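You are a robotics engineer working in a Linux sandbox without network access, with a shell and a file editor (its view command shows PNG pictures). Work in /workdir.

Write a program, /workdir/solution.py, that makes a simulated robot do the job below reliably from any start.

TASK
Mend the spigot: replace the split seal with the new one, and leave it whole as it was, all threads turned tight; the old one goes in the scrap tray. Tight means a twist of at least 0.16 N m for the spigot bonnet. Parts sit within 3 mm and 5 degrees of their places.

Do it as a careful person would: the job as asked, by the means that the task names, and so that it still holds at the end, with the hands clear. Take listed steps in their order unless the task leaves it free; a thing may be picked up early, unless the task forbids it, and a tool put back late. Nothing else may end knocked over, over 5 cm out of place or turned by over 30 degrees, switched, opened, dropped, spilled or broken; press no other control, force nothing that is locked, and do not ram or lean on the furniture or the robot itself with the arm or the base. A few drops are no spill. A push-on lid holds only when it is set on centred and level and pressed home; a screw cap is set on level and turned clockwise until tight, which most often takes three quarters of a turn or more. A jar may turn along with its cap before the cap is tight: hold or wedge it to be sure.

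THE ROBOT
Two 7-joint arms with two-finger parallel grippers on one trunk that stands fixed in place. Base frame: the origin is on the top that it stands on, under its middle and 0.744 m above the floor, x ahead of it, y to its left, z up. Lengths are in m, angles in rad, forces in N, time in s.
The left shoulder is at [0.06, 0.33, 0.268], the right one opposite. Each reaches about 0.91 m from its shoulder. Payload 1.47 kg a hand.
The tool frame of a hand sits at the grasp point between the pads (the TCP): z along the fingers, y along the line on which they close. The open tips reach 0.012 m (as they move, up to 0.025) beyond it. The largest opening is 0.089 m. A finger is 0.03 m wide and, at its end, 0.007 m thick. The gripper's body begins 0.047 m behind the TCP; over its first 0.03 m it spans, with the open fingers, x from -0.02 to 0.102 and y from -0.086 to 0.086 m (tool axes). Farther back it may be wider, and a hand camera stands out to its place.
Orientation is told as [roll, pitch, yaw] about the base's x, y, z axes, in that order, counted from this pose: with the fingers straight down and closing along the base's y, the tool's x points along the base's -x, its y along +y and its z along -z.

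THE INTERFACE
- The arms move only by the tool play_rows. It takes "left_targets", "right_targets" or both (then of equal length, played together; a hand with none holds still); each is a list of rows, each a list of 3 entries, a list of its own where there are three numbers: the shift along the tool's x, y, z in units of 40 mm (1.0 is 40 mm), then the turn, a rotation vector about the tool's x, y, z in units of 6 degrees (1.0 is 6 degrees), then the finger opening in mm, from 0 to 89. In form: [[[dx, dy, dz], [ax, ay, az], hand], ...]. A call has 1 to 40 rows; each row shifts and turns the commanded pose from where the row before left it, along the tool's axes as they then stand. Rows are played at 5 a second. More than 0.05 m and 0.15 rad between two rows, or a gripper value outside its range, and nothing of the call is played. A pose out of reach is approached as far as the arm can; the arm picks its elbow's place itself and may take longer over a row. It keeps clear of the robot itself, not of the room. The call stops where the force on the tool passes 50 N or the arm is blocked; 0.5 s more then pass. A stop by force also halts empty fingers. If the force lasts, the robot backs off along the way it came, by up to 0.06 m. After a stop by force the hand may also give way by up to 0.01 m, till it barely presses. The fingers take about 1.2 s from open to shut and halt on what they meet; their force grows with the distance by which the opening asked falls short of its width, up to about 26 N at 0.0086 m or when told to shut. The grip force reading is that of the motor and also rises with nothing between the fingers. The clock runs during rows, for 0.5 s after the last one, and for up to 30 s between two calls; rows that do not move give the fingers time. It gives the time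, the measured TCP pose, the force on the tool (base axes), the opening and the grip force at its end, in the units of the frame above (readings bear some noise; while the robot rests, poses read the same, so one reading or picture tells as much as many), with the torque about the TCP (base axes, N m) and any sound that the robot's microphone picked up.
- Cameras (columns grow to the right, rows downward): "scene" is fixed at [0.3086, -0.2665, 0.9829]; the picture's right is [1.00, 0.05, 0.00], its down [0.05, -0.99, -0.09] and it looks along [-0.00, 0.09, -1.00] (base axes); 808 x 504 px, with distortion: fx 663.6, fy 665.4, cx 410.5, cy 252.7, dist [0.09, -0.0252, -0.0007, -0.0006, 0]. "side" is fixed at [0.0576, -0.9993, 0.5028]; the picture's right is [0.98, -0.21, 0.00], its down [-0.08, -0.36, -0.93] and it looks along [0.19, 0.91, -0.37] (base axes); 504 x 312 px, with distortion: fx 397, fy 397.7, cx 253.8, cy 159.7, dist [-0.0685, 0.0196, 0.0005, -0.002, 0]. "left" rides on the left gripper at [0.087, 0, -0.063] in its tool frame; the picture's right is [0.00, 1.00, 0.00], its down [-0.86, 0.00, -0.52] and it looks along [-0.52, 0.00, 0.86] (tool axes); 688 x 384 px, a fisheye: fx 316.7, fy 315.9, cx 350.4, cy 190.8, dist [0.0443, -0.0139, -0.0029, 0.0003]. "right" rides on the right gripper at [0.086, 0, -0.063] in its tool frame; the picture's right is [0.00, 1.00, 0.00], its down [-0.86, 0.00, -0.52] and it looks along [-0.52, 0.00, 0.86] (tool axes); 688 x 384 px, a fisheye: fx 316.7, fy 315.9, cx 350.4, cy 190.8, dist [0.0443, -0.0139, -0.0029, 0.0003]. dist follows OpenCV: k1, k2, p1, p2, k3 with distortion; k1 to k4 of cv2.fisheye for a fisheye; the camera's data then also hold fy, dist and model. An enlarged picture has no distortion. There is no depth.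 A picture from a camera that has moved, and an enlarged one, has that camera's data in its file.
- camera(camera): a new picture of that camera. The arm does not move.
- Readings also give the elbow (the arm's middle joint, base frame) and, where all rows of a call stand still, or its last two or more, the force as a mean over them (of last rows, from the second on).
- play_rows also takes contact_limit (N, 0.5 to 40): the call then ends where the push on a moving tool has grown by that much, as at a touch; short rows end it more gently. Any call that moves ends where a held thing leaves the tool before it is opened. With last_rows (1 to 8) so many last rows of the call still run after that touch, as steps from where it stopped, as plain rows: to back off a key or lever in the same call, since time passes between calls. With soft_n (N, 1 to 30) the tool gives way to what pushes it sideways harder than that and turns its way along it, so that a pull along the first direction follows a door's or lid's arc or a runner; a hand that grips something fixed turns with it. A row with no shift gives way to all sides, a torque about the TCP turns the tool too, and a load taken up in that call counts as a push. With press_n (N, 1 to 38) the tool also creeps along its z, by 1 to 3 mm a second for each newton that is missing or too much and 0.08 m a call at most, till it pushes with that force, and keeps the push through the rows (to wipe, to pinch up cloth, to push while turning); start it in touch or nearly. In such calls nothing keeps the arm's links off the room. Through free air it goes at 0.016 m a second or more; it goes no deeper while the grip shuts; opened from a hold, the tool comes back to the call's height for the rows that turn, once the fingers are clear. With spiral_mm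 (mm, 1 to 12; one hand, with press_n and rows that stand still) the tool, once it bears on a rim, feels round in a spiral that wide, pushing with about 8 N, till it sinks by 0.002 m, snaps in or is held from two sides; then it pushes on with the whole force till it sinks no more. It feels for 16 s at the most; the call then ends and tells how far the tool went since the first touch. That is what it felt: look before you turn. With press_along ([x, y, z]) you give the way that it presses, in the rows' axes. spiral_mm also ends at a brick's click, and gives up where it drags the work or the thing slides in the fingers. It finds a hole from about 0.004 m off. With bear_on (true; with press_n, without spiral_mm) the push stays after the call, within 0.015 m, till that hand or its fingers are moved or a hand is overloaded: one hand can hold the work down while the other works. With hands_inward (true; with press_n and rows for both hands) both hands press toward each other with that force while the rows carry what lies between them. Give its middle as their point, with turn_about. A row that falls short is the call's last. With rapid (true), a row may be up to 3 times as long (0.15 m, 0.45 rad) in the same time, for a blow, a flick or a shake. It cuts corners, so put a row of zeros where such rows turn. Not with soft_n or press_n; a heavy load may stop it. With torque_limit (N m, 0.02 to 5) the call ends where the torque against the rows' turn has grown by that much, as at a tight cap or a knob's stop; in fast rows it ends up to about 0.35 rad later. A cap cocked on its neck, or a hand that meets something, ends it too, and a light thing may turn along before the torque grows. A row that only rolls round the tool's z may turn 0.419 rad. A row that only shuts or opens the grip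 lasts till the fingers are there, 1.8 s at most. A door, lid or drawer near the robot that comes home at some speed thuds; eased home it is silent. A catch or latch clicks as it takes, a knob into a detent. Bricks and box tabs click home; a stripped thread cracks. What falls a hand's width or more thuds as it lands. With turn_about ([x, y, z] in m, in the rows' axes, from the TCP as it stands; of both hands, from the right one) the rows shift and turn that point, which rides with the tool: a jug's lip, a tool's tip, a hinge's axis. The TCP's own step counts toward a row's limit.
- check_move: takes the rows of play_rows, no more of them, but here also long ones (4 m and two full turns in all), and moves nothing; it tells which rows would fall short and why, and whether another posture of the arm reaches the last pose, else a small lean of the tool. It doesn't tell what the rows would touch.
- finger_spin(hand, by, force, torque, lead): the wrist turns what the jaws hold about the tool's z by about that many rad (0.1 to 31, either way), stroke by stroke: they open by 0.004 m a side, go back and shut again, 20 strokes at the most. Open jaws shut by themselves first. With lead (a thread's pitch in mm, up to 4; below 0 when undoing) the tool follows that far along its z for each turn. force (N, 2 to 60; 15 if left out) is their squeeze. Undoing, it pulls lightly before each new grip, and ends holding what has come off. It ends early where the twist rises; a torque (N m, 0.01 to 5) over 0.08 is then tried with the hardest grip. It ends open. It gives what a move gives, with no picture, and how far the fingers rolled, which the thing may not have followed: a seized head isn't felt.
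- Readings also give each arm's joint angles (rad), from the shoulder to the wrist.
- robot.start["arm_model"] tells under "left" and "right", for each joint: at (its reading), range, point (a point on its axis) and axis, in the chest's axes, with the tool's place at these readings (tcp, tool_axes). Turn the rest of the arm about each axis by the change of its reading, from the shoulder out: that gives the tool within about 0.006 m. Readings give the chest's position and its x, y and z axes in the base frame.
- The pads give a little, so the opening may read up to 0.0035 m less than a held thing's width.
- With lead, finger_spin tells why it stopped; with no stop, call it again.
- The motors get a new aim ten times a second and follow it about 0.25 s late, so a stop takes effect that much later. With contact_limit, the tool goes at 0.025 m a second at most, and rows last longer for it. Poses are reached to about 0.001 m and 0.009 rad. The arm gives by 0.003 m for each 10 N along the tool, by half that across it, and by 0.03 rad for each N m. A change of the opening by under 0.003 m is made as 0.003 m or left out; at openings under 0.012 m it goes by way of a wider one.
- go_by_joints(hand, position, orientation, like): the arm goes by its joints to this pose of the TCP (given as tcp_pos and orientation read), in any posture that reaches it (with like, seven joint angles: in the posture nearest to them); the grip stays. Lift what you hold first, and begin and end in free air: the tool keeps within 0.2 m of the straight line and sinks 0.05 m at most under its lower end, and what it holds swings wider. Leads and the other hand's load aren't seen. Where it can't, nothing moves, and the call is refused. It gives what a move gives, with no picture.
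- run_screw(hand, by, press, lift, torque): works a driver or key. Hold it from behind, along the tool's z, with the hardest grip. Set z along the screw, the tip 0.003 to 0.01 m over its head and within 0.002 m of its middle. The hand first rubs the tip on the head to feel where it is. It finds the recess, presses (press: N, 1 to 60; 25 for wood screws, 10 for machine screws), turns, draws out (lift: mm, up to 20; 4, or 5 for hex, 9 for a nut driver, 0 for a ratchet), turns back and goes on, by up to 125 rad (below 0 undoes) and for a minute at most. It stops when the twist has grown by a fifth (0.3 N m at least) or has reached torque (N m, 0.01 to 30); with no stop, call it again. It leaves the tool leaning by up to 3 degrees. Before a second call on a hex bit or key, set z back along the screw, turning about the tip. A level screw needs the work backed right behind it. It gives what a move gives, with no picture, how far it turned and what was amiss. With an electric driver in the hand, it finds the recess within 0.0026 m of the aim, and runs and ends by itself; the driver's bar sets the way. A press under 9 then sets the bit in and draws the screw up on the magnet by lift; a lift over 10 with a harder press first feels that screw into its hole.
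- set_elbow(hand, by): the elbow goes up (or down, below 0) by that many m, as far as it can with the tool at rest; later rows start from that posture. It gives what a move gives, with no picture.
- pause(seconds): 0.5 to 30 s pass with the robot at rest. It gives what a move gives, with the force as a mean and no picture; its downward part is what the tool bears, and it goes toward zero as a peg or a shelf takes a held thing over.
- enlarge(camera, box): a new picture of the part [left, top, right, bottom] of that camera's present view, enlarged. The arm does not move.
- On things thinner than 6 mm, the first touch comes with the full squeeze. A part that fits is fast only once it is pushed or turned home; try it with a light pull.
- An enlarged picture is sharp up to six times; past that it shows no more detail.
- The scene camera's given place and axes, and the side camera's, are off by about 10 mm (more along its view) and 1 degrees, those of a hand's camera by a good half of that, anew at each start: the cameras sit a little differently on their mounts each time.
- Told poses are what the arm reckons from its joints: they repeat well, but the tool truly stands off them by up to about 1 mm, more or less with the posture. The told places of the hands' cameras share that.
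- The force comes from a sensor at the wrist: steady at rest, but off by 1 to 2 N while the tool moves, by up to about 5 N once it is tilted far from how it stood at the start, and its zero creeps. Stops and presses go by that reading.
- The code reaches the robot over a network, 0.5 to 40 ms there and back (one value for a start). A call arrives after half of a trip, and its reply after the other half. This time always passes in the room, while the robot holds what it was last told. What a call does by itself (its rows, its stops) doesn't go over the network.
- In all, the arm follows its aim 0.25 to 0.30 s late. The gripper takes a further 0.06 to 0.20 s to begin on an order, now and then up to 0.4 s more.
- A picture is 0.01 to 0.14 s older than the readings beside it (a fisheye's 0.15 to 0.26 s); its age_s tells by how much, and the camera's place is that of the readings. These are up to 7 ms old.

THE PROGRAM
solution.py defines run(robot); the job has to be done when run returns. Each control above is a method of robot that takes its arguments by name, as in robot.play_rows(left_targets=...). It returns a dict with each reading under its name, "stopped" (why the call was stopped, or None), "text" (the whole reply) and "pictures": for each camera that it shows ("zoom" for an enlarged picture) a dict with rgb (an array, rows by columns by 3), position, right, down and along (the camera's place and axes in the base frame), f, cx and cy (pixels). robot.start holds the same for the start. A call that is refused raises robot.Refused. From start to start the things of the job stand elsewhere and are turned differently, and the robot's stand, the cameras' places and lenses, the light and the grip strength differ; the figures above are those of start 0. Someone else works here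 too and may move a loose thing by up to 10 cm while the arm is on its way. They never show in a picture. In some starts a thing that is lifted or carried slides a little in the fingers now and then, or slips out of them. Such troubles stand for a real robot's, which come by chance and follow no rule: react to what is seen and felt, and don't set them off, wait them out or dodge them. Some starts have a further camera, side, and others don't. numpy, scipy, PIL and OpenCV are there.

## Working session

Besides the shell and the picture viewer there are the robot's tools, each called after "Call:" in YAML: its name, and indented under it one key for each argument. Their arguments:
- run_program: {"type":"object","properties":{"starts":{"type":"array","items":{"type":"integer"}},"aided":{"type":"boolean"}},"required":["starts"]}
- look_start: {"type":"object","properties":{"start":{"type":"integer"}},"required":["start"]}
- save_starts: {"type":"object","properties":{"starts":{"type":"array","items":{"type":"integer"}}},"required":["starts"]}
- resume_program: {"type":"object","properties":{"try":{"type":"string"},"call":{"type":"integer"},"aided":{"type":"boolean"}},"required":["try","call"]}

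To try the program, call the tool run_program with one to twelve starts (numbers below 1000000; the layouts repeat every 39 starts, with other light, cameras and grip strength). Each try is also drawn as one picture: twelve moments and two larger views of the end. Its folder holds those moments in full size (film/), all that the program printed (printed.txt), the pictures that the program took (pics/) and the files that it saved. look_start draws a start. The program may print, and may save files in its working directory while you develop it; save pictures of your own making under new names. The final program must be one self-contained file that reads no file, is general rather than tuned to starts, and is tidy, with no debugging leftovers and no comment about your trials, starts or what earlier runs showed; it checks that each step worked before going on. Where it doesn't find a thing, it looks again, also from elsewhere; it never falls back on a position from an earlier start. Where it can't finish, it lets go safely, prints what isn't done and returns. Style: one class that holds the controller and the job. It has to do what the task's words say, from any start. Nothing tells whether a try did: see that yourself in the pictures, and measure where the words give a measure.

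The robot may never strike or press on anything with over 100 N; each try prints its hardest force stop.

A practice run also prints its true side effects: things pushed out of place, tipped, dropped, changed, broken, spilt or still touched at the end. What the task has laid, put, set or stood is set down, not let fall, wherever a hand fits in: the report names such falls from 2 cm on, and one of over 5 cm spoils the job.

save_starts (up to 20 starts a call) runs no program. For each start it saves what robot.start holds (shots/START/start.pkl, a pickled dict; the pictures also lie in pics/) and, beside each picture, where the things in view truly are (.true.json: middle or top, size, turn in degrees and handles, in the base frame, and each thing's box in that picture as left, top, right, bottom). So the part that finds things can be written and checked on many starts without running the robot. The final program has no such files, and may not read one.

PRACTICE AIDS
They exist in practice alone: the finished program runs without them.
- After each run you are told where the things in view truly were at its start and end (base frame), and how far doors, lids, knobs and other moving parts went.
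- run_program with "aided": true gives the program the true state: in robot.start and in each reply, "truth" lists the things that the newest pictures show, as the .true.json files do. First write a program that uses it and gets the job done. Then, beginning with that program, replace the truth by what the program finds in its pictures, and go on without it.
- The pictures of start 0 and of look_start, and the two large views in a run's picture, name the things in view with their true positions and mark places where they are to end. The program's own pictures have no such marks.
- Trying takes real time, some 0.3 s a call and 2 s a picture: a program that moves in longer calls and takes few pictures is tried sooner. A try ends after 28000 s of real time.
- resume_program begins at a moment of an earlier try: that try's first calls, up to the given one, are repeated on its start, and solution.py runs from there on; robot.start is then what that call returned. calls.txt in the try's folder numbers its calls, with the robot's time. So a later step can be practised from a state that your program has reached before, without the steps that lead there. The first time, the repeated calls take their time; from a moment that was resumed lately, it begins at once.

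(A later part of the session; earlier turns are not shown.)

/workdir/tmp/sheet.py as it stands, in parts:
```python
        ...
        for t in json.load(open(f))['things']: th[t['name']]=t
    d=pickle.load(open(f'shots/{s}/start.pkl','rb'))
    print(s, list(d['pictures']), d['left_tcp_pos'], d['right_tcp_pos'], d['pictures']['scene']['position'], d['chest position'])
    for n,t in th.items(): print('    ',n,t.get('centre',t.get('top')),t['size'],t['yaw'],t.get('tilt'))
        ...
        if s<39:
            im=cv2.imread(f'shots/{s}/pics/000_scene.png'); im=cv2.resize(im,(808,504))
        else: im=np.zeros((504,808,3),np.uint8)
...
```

View /workdir/tmp/sheet0.png

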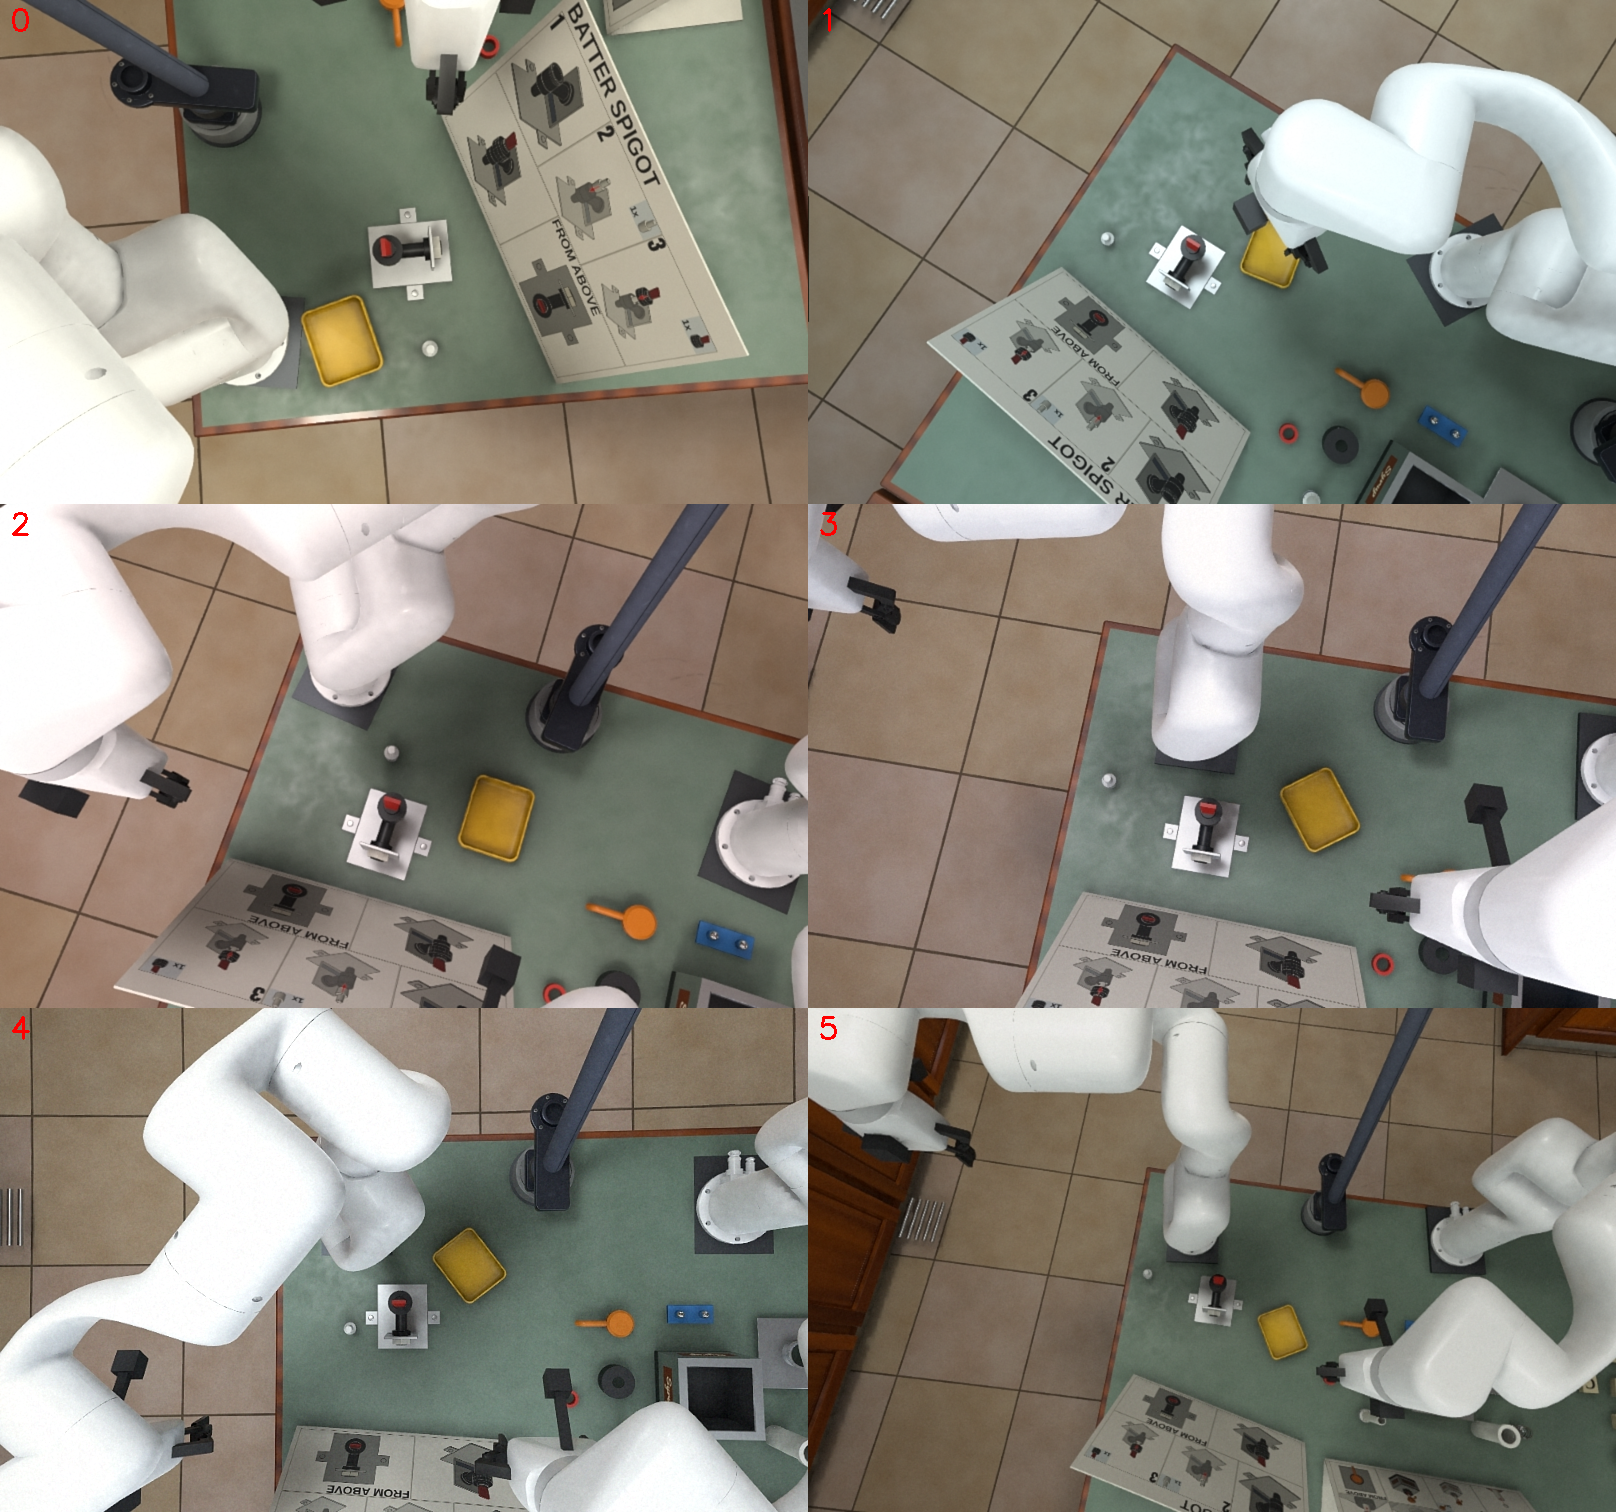

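View /workdir/tmp/sheet1.png

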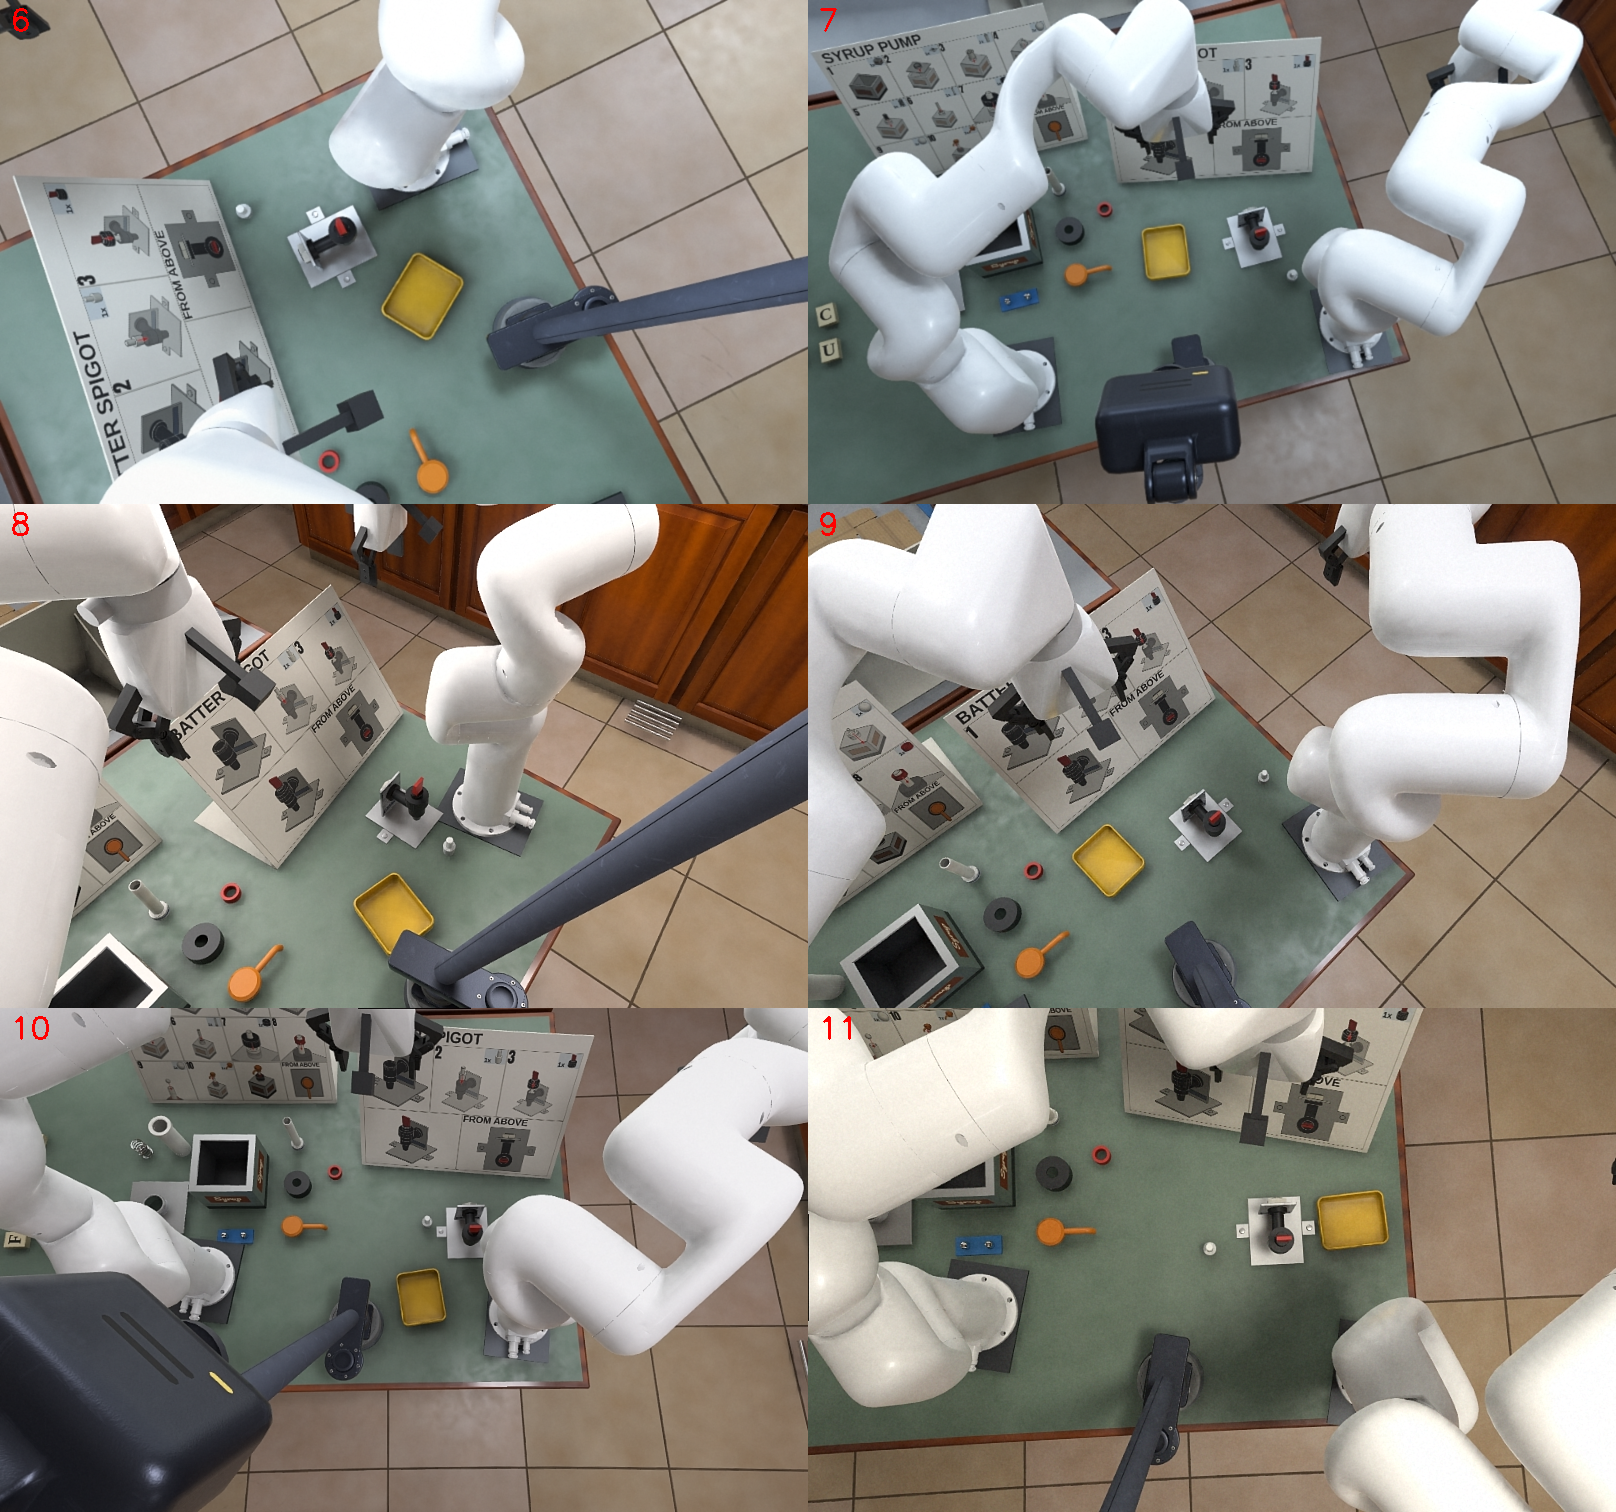

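View /workdir/tmp/sheet2.png

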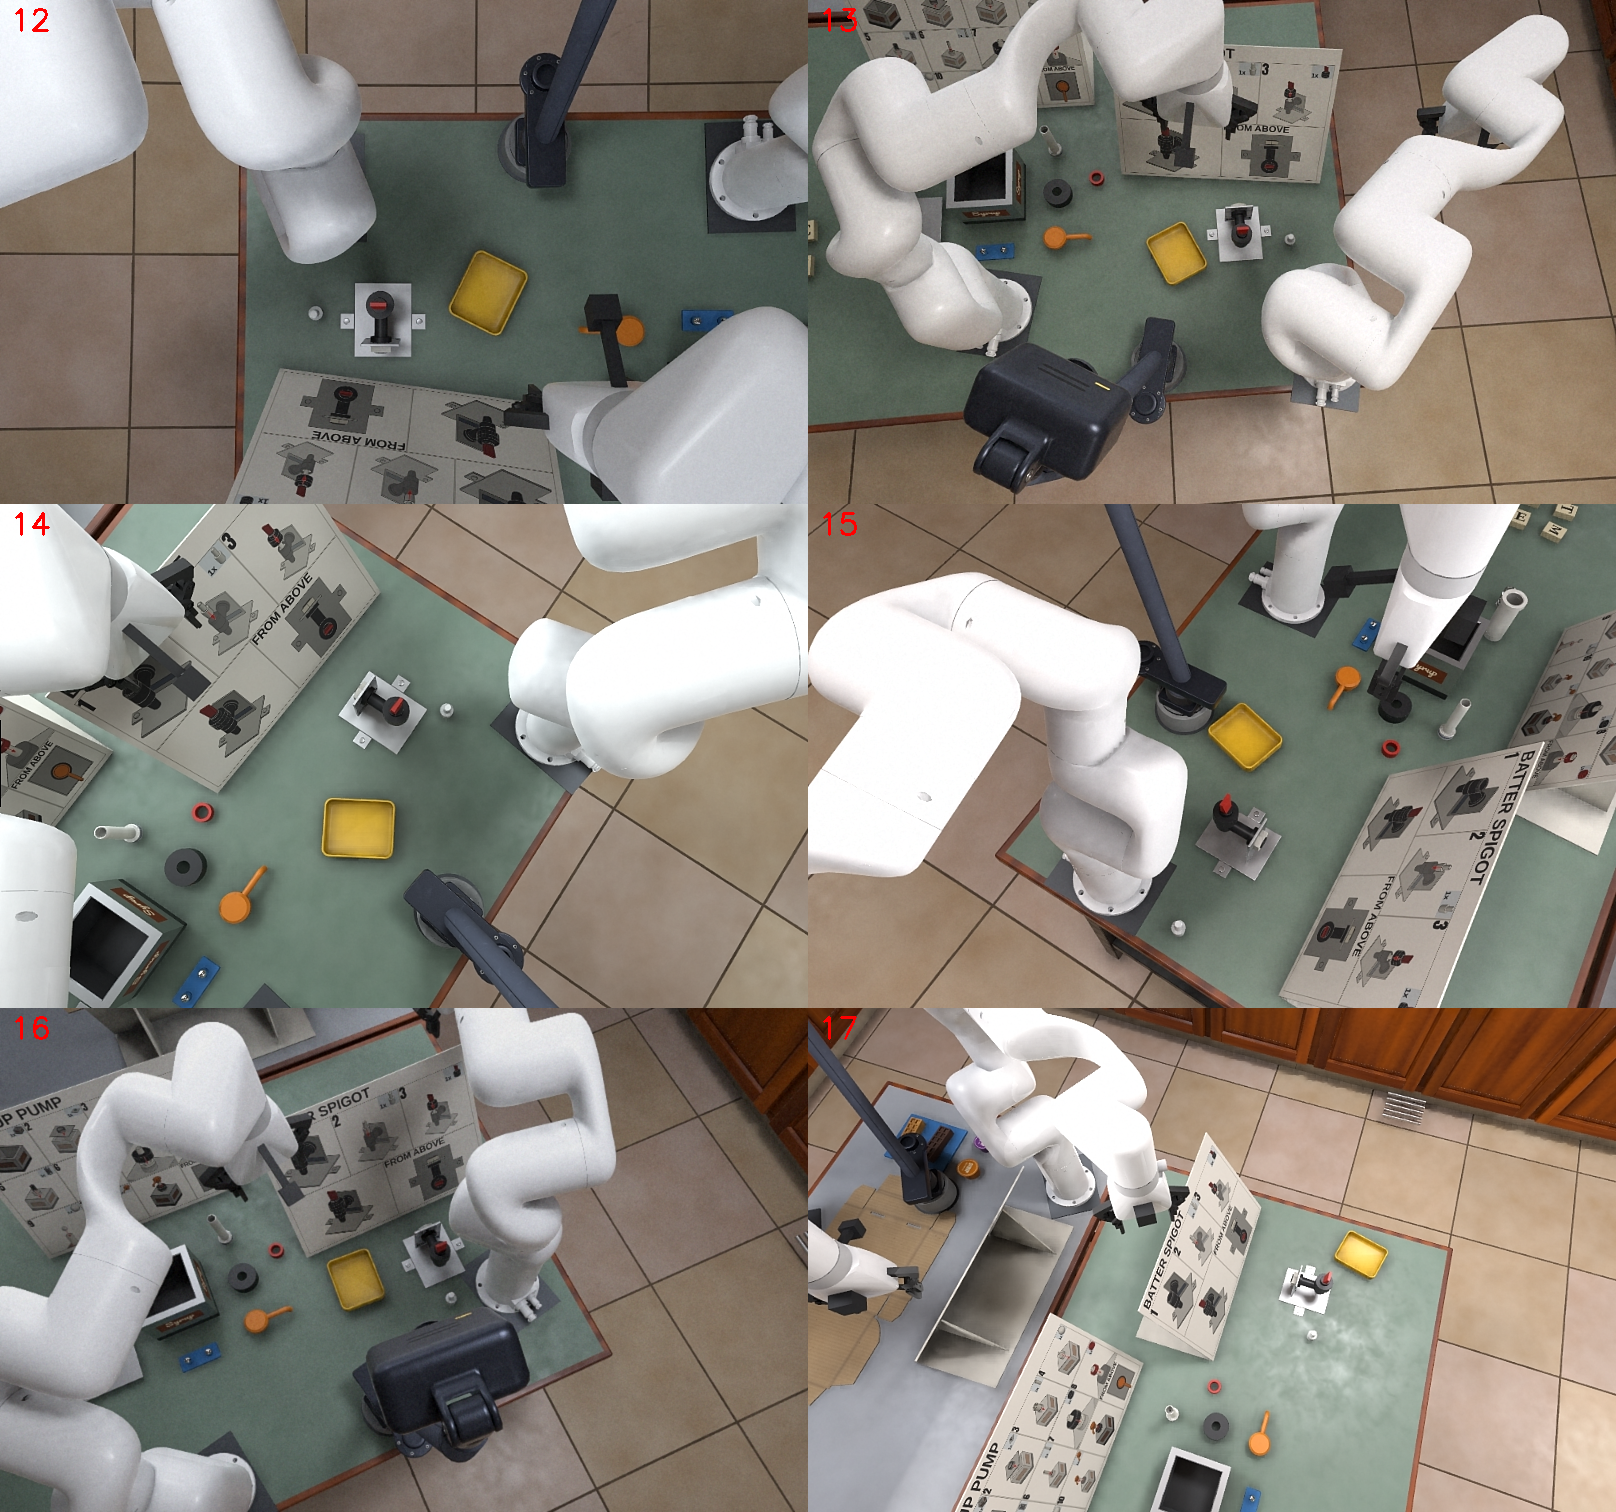

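```bash
cd /workdir; python3 - <<'E'
import cv2, numpy as np
ims=[]
for s in range(18,39):
    im=cv2.imread(f'shots/{s}/pics/000_scene.png'); print(s,im.shape, cv2.imread(f'shots/{s}/pics/000_left.png').shape); im=cv2.resize(im,(505,315),interpolation=cv2.INTER_AREA)
    cv2.putText(im,str(s),(10,30),0,1,(0,0,255),2); ims.append(im)
ims+= [ims[0]*0]*3
cv2.imwrite('tmp/a.png',np.vstack([np.hstack(ims[i:i+3]) for i in (0,3,6,9)]))
cv2.imwrite('tmp/b.png',np.vstack([np.hstack(ims[i:i+3]) for i in (12,15,18)]))
import pickle
for s in range(0,39,3):
    d=pickle.load(open(f'shots/{s}/start.pkl','rb'))
    p=d['pictures']['left']; print(s,p['f'],p['cx'],p['cy'],p['model'],p['position']-np.array(d['left_tcp_pos']),p['along'], d['pictures']['scene']['f'], d['arm_model']['left']['point'][0], d['arm_model']['right']['point'][0], d['left_joint angles'], d['right_joint angles'])
E
```

```text
18 (504, 808, 3) (384, 688, 3)
19 (504, 808, 3) (384, 688, 3)
20 (504, 808, 3) (384, 688, 3)
21 (504, 808, 3) (384, 688, 3)
22 (504, 808, 3) (384, 688, 3)
23 (504, 808, 3) (384, 688, 3)
24 (504, 808, 3) (384, 688, 3)
25 (504, 808, 3) (384, 688, 3)
26 (504, 808, 3) (384, 688, 3)
27 (504, 808, 3) (384, 688, 3)
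28 (504, 808, 3) (384, 688, 3)
29 (504, 808, 3) (384, 688, 3)
30 (504, 808, 3) (384, 688, 3)
31 (504, 808, 3) (384, 688, 3)
32 (504, 808, 3) (384, 688, 3)
33 (504, 808, 3) (384, 688, 3)
34 (504, 808, 3) (384, 688, 3)
35 (504, 808, 3) (384, 688, 3)
36 (504, 808, 3) (384, 688, 3)
37 (504, 808, 3) (384, 688, 3)
38 (504, 808, 3) (384, 688, 3)
0 316.7 350.4 190.8 fisheye [-0.0865  0.0017  0.0622] [ 0.517  -0.0022 -0.8559] 663.6 [0.06, 0.33, 0.0] [0.06, -0.33, 0.0] [0.866, -0.042, 0.096, 1.548, 0.003, 1.635, -2.178] [-1.023, -0.464, 0.314, 1.925, 0.14, 1.66, 2.414]
3 316.7 350.4 190.8 fisheye [-0.0867  0.0019  0.0624] [ 5.193e-01  1.000e-04 -8.545e-01] 663.6 [0.06, 0.33, 0.0] [0.06, -0.33, 0.0] [0.962, -0.045, 0.019, 1.632, -0.003, 1.557, -2.166] [-1.487, -0.267, -0.056, 2.096, -0.016, 1.312, 1.606]
6 316.7 350.4 190.8 fisheye [-0.0862  0.0015  0.063 ] [ 5.174e-01 -1.000e-04 -8.558e-01] 663.6 [0.06, 0.33, 0.0] [0.06, -0.33, 0.0] [0.763, -0.089, 0.175, 1.653, 0.016, 1.576, -2.206] [-0.99, -0.3, 0.353, 1.834, 0.103, 1.59, 2.492]
9 316.7 350.4 190.8 fisheye [-0.0858  0.0009  0.0631] [ 0.5166  0.0024 -0.8562] 516.1 [0.06, 0.33, 0.0] [0.06, -0.33, 0.0] [0.878, -0.061, 0.075, 1.593, 0.005, 1.611, -2.185] [-1.056, -0.433, 0.389, 2.145, 0.162, 1.4, 2.414]
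12 316.7 350.4 190.8 fisheye [-0.0849  0.0014  0.0612] [ 5.17e-01  1.00e-04 -8.56e-01] 663.6 [0.06, 0.33, 0.0] [0.06, -0.33, 0.0] [0.796, -0.117, 0.133, 1.731, 0.016, 1.525, -2.215] [-1.203, -0.264, -0.042, 1.976, -0.01, 1.426, 1.901]
15 316.7 350.4 190.8 fisheye [-0.086   0.0014  0.0632] [ 0.5174  0.0012 -0.8556] 663.6 [0.06, 0.33, 0.0] [0.06, -0.33, 0.0] [0.782, -0.096, 0.148, 1.641, 0.014, 1.595, -2.211] [-1.51, -0.265, -0.033, 1.995, -0.009, 1.41, 1.6]
18 316.7 350.4 190.8 fisheye [-0.0862  0.0014  0.0628] [ 5.182e-01 -1.000e-04 -8.553e-01] 663.6 [0.06, 0.33, 0.0] [0.06, -0.33, 0.0] [0.721, 0.122, 0.178, 1.604, -0.023, 1.417, -2.241] [-0.951, -0.632, 0.36, 2.225, 0.209, 1.522, 2.473]
21 316.7 350.4 190.8 fisheye [-0.0861  0.0016  0.0629] [ 0.518  -0.0021 -0.8554] 577.0 [0.06, 0.33, 0.0] [0.06, -0.33, 0.0] [0.747, 0.161, 0.173, 1.456, -0.028, 1.527, -2.225] [-0.937, -0.607, 0.372, 2.07, 0.209, 1.644, 2.529]
24 316.7 350.4 190.8 fisheye [-0.086   0.0018  0.0627] [ 5.174e-01 -5.000e-04 -8.557e-01] 584.5 [0.06, 0.33, 0.0] [0.06, -0.33, 0.0] [0.503, 0.173, 0.215, 1.421, -0.038, 1.553, -2.429] [-1.162, -0.391, 0.499, 1.97, 0.183, 1.518, 2.436]
27 316.7 350.4 190.8 fisheye [-0.0864  0.0012  0.0628] [ 0.5173  0.0015 -0.8558] 615.7 [0.06, 0.33, 0.0] [0.06, -0.33, 0.0] [0.73, 0.049, 0.082, 1.461, -0.005, 1.63, -2.328] [-0.902, -0.611, 0.389, 2.217, 0.22, 1.501, 2.548]
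30 316.7 350.4 190.8 fisheye [-0.0858  0.0015  0.0634] [ 0.5148  0.0009 -0.8573] 663.6 [0.06, 0.33, 0.0] [0.06, -0.33, 0.0] [0.846, 0.147, 0.054, 1.522, -0.007, 1.475, -2.241] [-1.489, -0.248, -0.052, 1.855, -0.012, 1.532, 1.604]
33 316.7 350.4 190.8 fisheye [-0.0859  0.0014  0.0632] [ 5.184e-01 -1.000e-04 -8.552e-01] 598.9 [0.06, 0.33, 0.0] [0.06, -0.33, 0.0] [0.688, 0.068, 0.171, 1.716, -0.012, 1.358, -2.281] [-0.967, -0.557, 0.293, 2.269, 0.155, 1.412, 2.402]
36 316.7 350.4 190.8 fisheye [-0.086   0.0011  0.0629] [ 0.518   0.0037 -0.8554] 548.1 [0.06, 0.33, 0.0] [0.06, -0.33, 0.0] [0.646, 0.103, 0.241, 1.662, -0.026, 1.382, -2.251] [-1.051, -0.426, 0.396, 2.142, 0.162, 1.401, 2.428]
```

View /workdir/tmp/a.png

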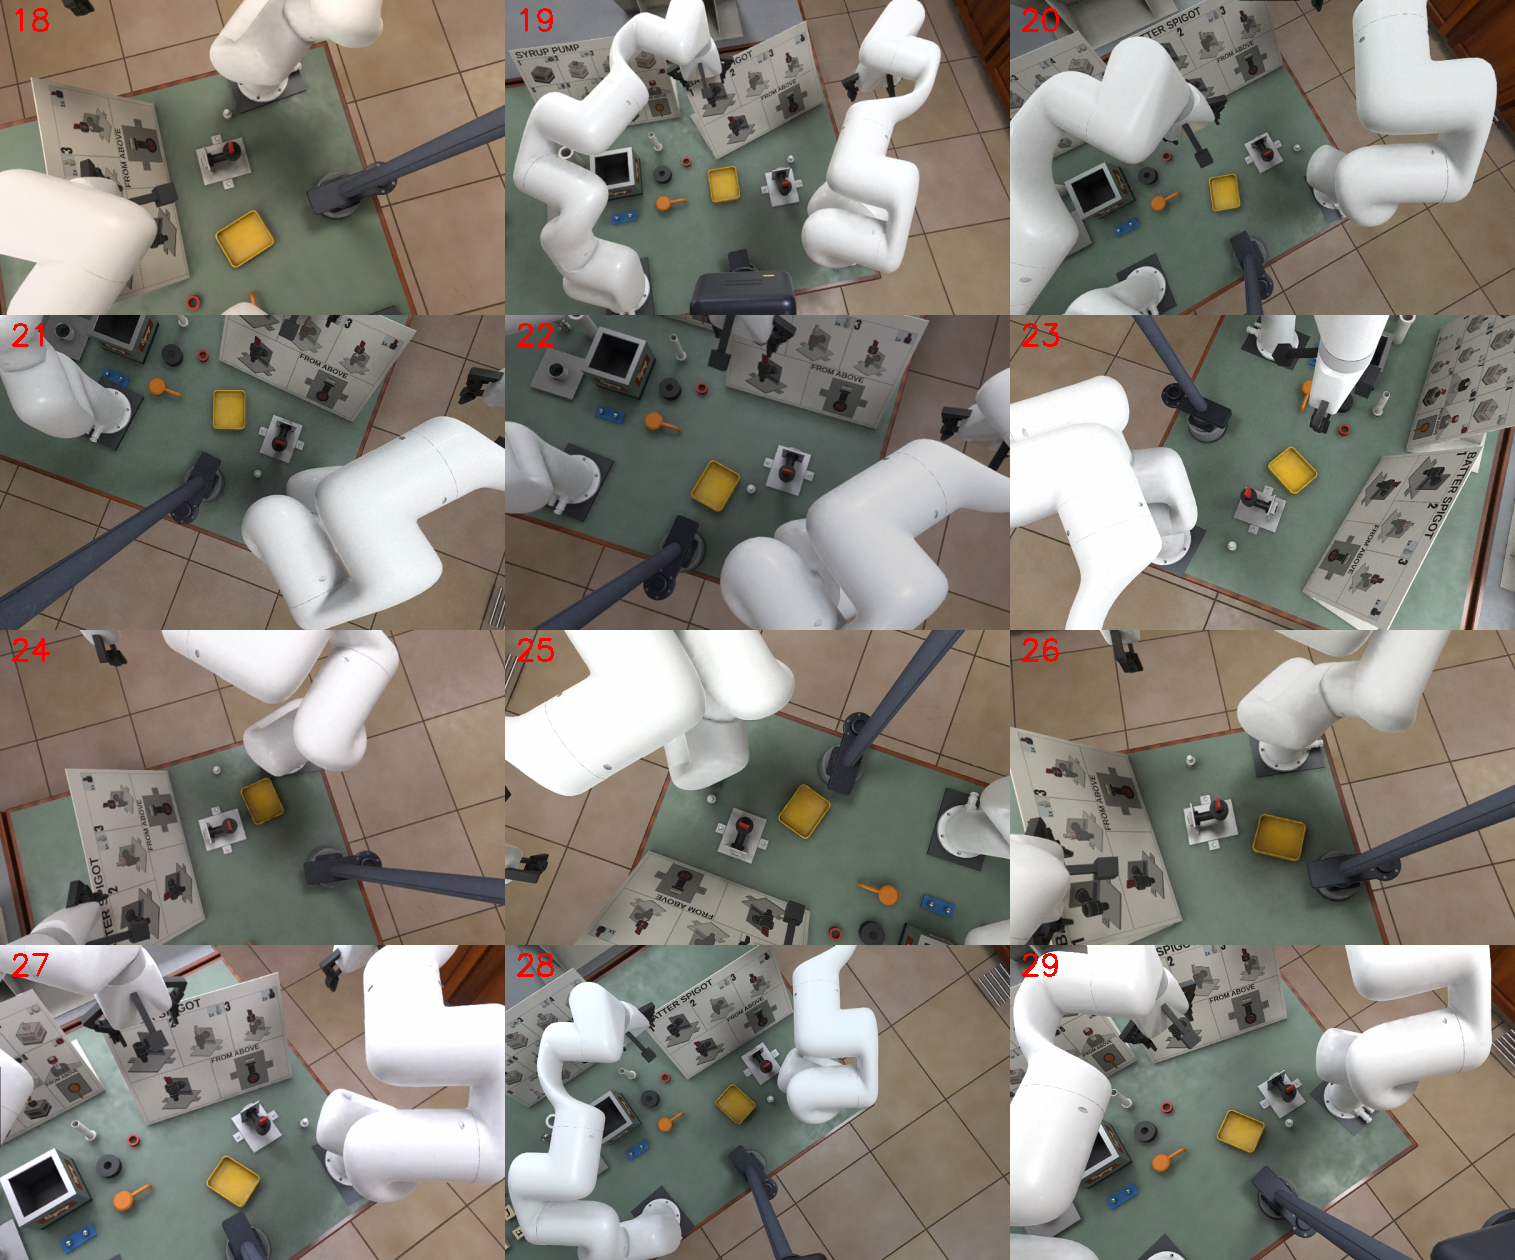

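View /workdir/tmp/b.png

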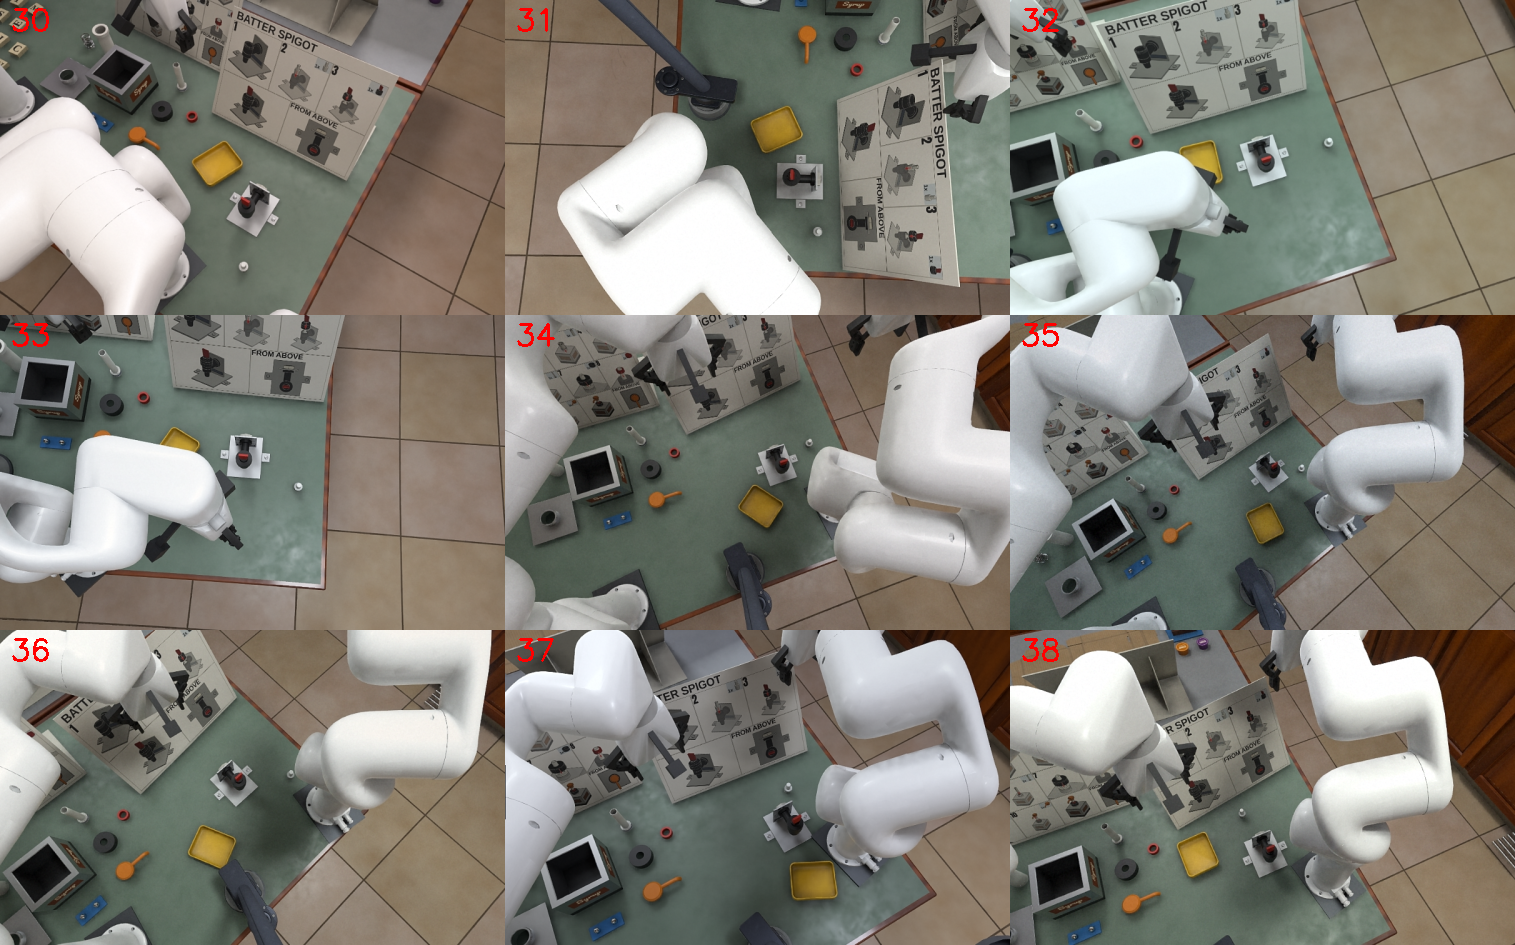

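```bash
cd /workdir; cat > solution.py <<'E'
import numpy as np
def run(robot):
    print(robot.start.get('truth'))
    print([m for m in dir(robot) if not m.startswith('_')])
    for cam,box in [('side',[240,160,324,260]),('side',[290,220,335,265]),('scene',[350,195,470,305]),('scene',[450,40,640,200]),('scene',[520,150,730,360]),('left',[160,10,300,110]),('left',[220,180,320,280]),('right',[470,200,640,310])]:
        r=robot.enlarge(camera=cam,box=box)
        print(r['text'], {k:(v if k!='rgb' else v.shape) for k,v in r['pictures']['zoom'].items()})
    r=robot.check_move(left_targets=[[[2,-4,2],[0,0,0],89],[[0,0,6],[0,0,0],89],[[0,0,0],[0,0,15],89],[[0,0,0],[0,0,15],89],[[0,0,0],[0,0,15],89],[[0,0,0],[0,0,15],89]])
    print(r)
    r=robot.play_rows(left_targets=[[[0,-1,0],[0,0,0],89]])
    print({k:v for k,v in r.items() if k!='pictures'}, list(r['pictures']))
E
```

```text
(no output)
```

Call:
run_program:
  starts: [0]
  aided: true

```text
start 0: the program ran to its end; ended at 1 s after 10 calls; force stops 0; side effects: none; picture: runs/003_start0/film.png
truly, at the start (base frame, m): new seal middle [0.325, -0.323, 0.018], turned 71.0 degrees; spigot bonnet middle [0.26, -0.196, 0.1], turned -81.0 degrees; scrap tray top [0.201, -0.321, 0.0], turned -156.0 degrees; leaflet middle [0.498, -0.128, 0.129], turned -63.0 degrees; portion ring middle [0.38, 0.118, 0.003], turned -81.0 degrees
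truly, at the end (base frame, m): new seal middle [0.325, -0.323, 0.018], turned 71.0 degrees; spigot bonnet middle [0.26, -0.196, 0.1], turned -81.0 degrees; scrap tray top [0.201, -0.321, 0.0], turned -156.0 degrees; leaflet middle [0.498, -0.128, 0.129], turned -63.0 degrees
': [0.08, 0.1], 'yaw': -156.0}, {'name': 'leaflet', 'centre': [0.498, -0.128, 0.129], 'size': [0.42, 0.193, 0.265], 'yaw': -63.0, 'tilt': 0, 'foot_top_z': [-0.004, 0.262]}, {'name': 'portion ring', 'centre': [0.38, 0.118, 0.003], 'size': [0.03, 0.03, 0.014], 'yaw': -81.0, 'tilt': 0, 'foot_top_z': [-0.004, 0.01]}], 'pictures': {}}
{'stopped': None, 'text': "t: 1.0\nleft_tcp_pos: [0.3174, -0.0829, 0.416]\nleft_orientation: [0.0, 0.0, 0.0]\nleft_ft_force: [-0.3, -0.2, 0.1]\nleft_torque: [0.03, -0.03, 0.0]\nleft_finger_gap: 0.0887\nleft_grasp_force: 0.0\nleft_joint angles: [0.892, 0.082, 0.131, 1.401, -0.01, 1.658, -2.121]\nleft_elbow: [0.1021, 0.2669, 0.5563]\nright_tcp_pos: [0.3423, -0.5122, 0.4127]\nright_orientation: [0.0, 0.0, 0.0]\nright_ft_force: [-0.1, -0.2, 0.2]\nright_torque: [0.03, -0.02, 0.0]\nright_finger_gap: 0.0887\nright_grasp_force: 0.0\nright_joint angles: [-1.023, -0.466, 0.314, 1.925, 0.14, 1.66, 2.414]\nright_elbow: [0.029, -0.2469, 0.5518]\nleft joints allow a turn about the tool's z of: [0.873, -5.061]\nchest position: [0.0001, 0.0002, 0.2679]\nchest axes: [[1.0, 0.0, 0.0], [0.0, 1.0, 0.0], [0.0, 0.0, 1.0]]", 't': 1.0, 'left_tcp_pos': [0.3174, -0.0829, 0.416], 'left_orientation': [0.0, 0.0, 0.0], 'left_ft_force': [-0.3, -0.2, 0.1], 'left_torque': [0.03, -0.03, 0.0], 'left_finger_gap': 0.0887, 'left_grasp_force': 0.0, 'left_joint angles': [0.892, 0.082, 0.131, 1.401, -0.01, 1.658, -2.121], 'left_elbow': [0.1021, 0.2669, 0.5563], 'right_tcp_pos': [0.3423, -0.5122, 0.4127], 'right_orientation':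 [0.0, 0.0, 0.0], 'right_ft_force': [-0.1, -0.2, 0.2], 'right_torque': [0.03, -0.02, 0.0], 'right_finger_gap': 0.0887, 'right_grasp_force': 0.0, 'right_joint angles': [-1.023, -0.466, 0.314, 1.925, 0.14, 1.66, 2.414], 'right_elbow': [0.029, -0.2469, 0.5518], "left joints allow a turn about the tool's z of": [0.873, -5.061], 'chest position': [0.0001, 0.0002, 0.2679], 'chest axes': [[1.0, 0.0, 0.0], [0.0, 1.0, 0.0], [0.0, 0.0, 1.0]], 'truth': [{'name': 'new seal', 'centre': [0.325, -0.323, 0.018], 'size': [0.022, 0.022, 0.043], 'yaw': 71.0, 'tilt': 0, 'foot_top_z': [-0.004, 0.039]}, {'name': 'spigot bonnet', 'centre': [0.26, -0.196, 0.1], 'size': [0.04, 0.04, 0.062], 'yaw': -81.0, 'tilt': 0, 'foot_top_z': [0.069, 0.131]}, {'name': 'scrap tray', 'top': [0.201, -0.321, 0.0], 'size': [0.08, 0.1], 'yaw': -156.0}, {'name': 'leaflet', 'centre': [0.498, -0.128, 0.129], 'size': [0.42, 0.193, 0.265], 'yaw': -63.0, 'tilt': 0, 'foot_top_z': [-0.004, 0.262]}]} []
```

```bash
cd /workdir; ls -R runs/003_start0; cat runs/003_start0/calls.txt | cut -c1-300; grep -v "^left_\|^right_\|^chest" runs/003_start0/printed.txt | cut -c1-900 | sed -n '2,4p;10,14p'
```

```text
runs/003_start0:
calls.txt
film
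film.png
pics
printed.txt
solution.py

runs/003_start0/film:
00_0s.png
01_0s.png
02_0s.png
03_0s.png
04_0s.png
05_0s.png
06_1s.png
07_1s.png
08_1s.png
09_1s.png
10_1s.png
11_1s.png

runs/003_start0/pics:
000_left.json
000_left.png
000_right.json
000_right.png
000_scene.json
000_scene.png
000_side.json
000_side.png
001_zoom.json
001_zoom.png
002_zoom.json
002_zoom.png
003_zoom.json
003_zoom.png
004_zoom.json
004_zoom.png
005_zoom.json
005_zoom.png
006_zoom.json
006_zoom.png
007_zoom.json
007_zoom.png
008_zoom.json
008_zoom.png
1 0.1 s enlarge
2 0.1 s enlarge
3 0.1 s enlarge
4 0.1 s enlarge
5 0.1 s enlarge
6 0.2 s enlarge
7 0.2 s enlarge
8 0.2 s enlarge
9 0.2 s check_move
10 1.0 s play_rows
['Refused', 'start']
3.11 times; it has an f, cx and cy of its own {'position': array([ 0.0576, -0.9993,  0.5028]), 'right': array([ 0.9782, -0.2075,  0.    ]), 'down': array([-0.0761, -0.359 , -0.9302]), 'along': array([ 0.193 ,  0.91  , -0.3669]), 'f': 1234.2, 'cx': 163.3, 'cy': -0.9, 'age_s': 0.03, 'rgb': (313, 504, 3)}
6.85 times; it has an f, cx and cy of its own {'position': array([ 0.0576, -0.9993,  0.5028]), 'right': array([ 0.9782, -0.2075,  0.    ]), 'down': array([-0.0761, -0.359 , -0.9302]), 'along': array([ 0.193 ,  0.91  , -0.3669]), 'f': 2720.9, 'cx': -153.4, 'cy': -413.8, 'age_s': 0.05, 'rgb': (313, 504, 3)}
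2.32 times; it has an f, cx and cy of its own {'position': array([ 0.2561, -0.511 ,  0.4749]), 'right': array([ 5.0e-04,  1.0e+00, -1.4e-03]), 'down': array([8.558e-01, 2.000e-04, 5.172e-01]), 'along': array([ 0.5172, -0.0014, -0.8558]), 'f': 735.7, 'cx': -290.0, 'cy': 130.9, 'age_s': 0.199, 'rgb': (688, 688, 3)}
{'stopped': None, 'text': 'left hand would fall short: row 2, 3, 4, 5, 6 (row 2: the arm would meet the other arm; short by 0.205 m and 0.0 rad; another posture of the arm reaches the last pose)', 'left hand would fall short': 'row 2, 3, 4, 5, 6 (row 2: the arm would meet the other arm; short by 0.205 m and 0.0 rad; another posture of the arm reaches the last pose)', 'truth': [{'name': 'new seal', 'centre': [0.325, -0.323, 0.018], 'size': [0.022, 0.022, 0.043], 'yaw': 71.0, 'tilt': 0, 'foot_top_z': [-0.004, 0.039]}, {'name': 'spigot bonnet', 'centre': [0.26, -0.196, 0.1], 'size': [0.04, 0.04, 0.062], 'yaw': -81.0, 'tilt': 0, 'foot_top_z': [0.069, 0.131]}, {'name': 'scrap tray', 'top': [0.201, -0.321, 0.0], 'size': [0.08, 0.1], 'yaw': -156.0}, {'name': 'leaflet', 'centre': [0.498, -0.128, 0.129], 'size': [0.42, 0.193, 0.265], 'yaw': -63.0, 'tilt': 0, 'foot_top_z': [-0.004, 0.262]}, {'name
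{'stopped': None, 'text': "t: 1.0\nleft_tcp_pos: [0.3174, -0.0829, 0.416]\nleft_orientation: [0.0, 0.0, 0.0]\nleft_ft_force: [-0.3, -0.2, 0.1]\nleft_torque: [0.03, -0.03, 0.0]\nleft_finger_gap: 0.0887\nleft_grasp_force: 0.0\nleft_joint angles: [0.892, 0.082, 0.131, 1.401, -0.01, 1.658, -2.121]\nleft_elbow: [0.1021, 0.2669, 0.5563]\nright_tcp_pos: [0.3423, -0.5122, 0.4127]\nright_orientation: [0.0, 0.0, 0.0]\nright_ft_force: [-0.1, -0.2, 0.2]\nright_torque: [0.03, -0.02, 0.0]\nright_finger_gap: 0.0887\nright_grasp_force: 0.0\nright_joint angles: [-1.023, -0.466, 0.314, 1.925, 0.14, 1.66, 2.414]\nright_elbow: [0.029, -0.2469, 0.5518]\nleft joints allow a turn about the tool's z of: [0.873, -5.061]\nchest position: [0.0001, 0.0002, 0.2679]\nchest axes: [[1.0, 0.0, 0.0], [0.0, 1.0, 0.0], [0.0, 0.0, 1.0]]", 't': 1.0, 'left_tcp_pos': [0.3174, -0.0829, 0.416], 'left_orientation': [0.0, 0.0, 0.0
```

```bash
cd /workdir; cat > tmp/mont.py <<'E'
import sys, cv2, numpy as np
# usage: mont.py out cols w h files...
out,cols,w,h=sys.argv[1],int(sys.argv[2]),int(sys.argv[3]),int(sys.argv[4])
ims=[]
for f in sys.argv[5:]:
    im=cv2.imread(f); s=min(w/im.shape[1],h/im.shape[0])
    im=cv2.resize(im,None,fx=s,fy=s,interpolation=cv2.INTER_AREA if s<1 else cv2.INTER_CUBIC)
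    c=np.zeros((h,w,3),np.uint8); c[:min(h,im.shape[0]),:min(w,im.shape[1])]=im[:h,:w]
    p=f.split('/'); lab=(p[1] if len(p)>2 else '')+' '+p[-1][:-4]
    cv2.putText(c,lab,(3,12),0,0.4,(0,0,255),1); ims.append(c)
while len(ims)%cols: ims.append(ims[0]*0)
cv2.imwrite(out,np.vstack([np.hstack(ims[i:i+cols]) for i in range(0,len(ims),cols)]))
E
python3 tmp/mont.py tmp/a.png 4 420 400 runs/003_start0/pics/*zoom.png; for f in runs/003_start0/pics/*zoom.json; do cat $f; echo; done; file runs/003_start0/pics/*zoom.png
```

```text
{"position": [0.0576, -0.9993, 0.5028], "right": [0.9782, -0.2075, 0.0], "down": [-0.0761, -0.359, -0.9302], "along": [0.193, 0.91, -0.3669], "f": 1234.2, "cx": 163.3, "cy": -0.9, "age_s": 0.03}
{"position": [0.0576, -0.9993, 0.5028], "right": [0.9782, -0.2075, 0.0], "down": [-0.0761, -0.359, -0.9302], "along": [0.193, 0.91, -0.3669], "f": 2720.9, "cx": -153.4, "cy": -413.8, "age_s": 0.05}
{"position": [0.3086, -0.2665, 0.9829], "right": [0.9986, 0.0525, 0.0], "down": [0.0522, -0.9945, -0.0907], "along": [-0.0048, 0.0906, -0.9959], "f": 3066.9, "cx": 406.1, "cy": 265.5, "age_s": 0.045}
{"position": [0.3086, -0.2665, 0.9829], "right": [0.9986, 0.0525, 0.0], "down": [0.0522, -0.9945, -0.0907], "along": [-0.0048, 0.0906, -0.9959], "f": 2126.3, "cx": -22.9, "cy": 673.1, "age_s": 0.041}
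{"position": [0.3086, -0.2665, 0.9829], "right": [0.9986, 0.0525, 0.0], "down": [0.0522, -0.9945, -0.0907], "along": [-0.0048, 0.0906, -0.9959], "f": 1612.3, "cx": -109.8, "cy": 247.5, "age_s": 0.028}
{"position": [0.2309, -0.0411, 0.4783], "right": [0.0004, 1.0, -0.0024], "down": [0.8556, 0.0009, 0.5175], "along": [0.5175, -0.0023, -0.8556], "f": 1146.7, "cx": 875.3, "cy": 911.2, "age_s": 0.168}
{"position": [0.2309, -0.0411, 0.4783], "right": [0.0004, 1.0, -0.0025], "down": [0.8556, 0.0009, 0.5175], "along": [0.5175, -0.0024, -0.8556], "f": 1974.3, "cx": 877.5, "cy": 78.8, "age_s": 0.165}
{"position": [0.2561, -0.511, 0.4749], "right": [0.0005, 1.0, -0.0014], "down": [0.8558, 0.0002, 0.5172], "along": [0.5172, -0.0014, -0.8558], "f": 735.7, "cx": -290.0, "cy": 130.9, "age_s": 0.199}bash: file: command not found
```

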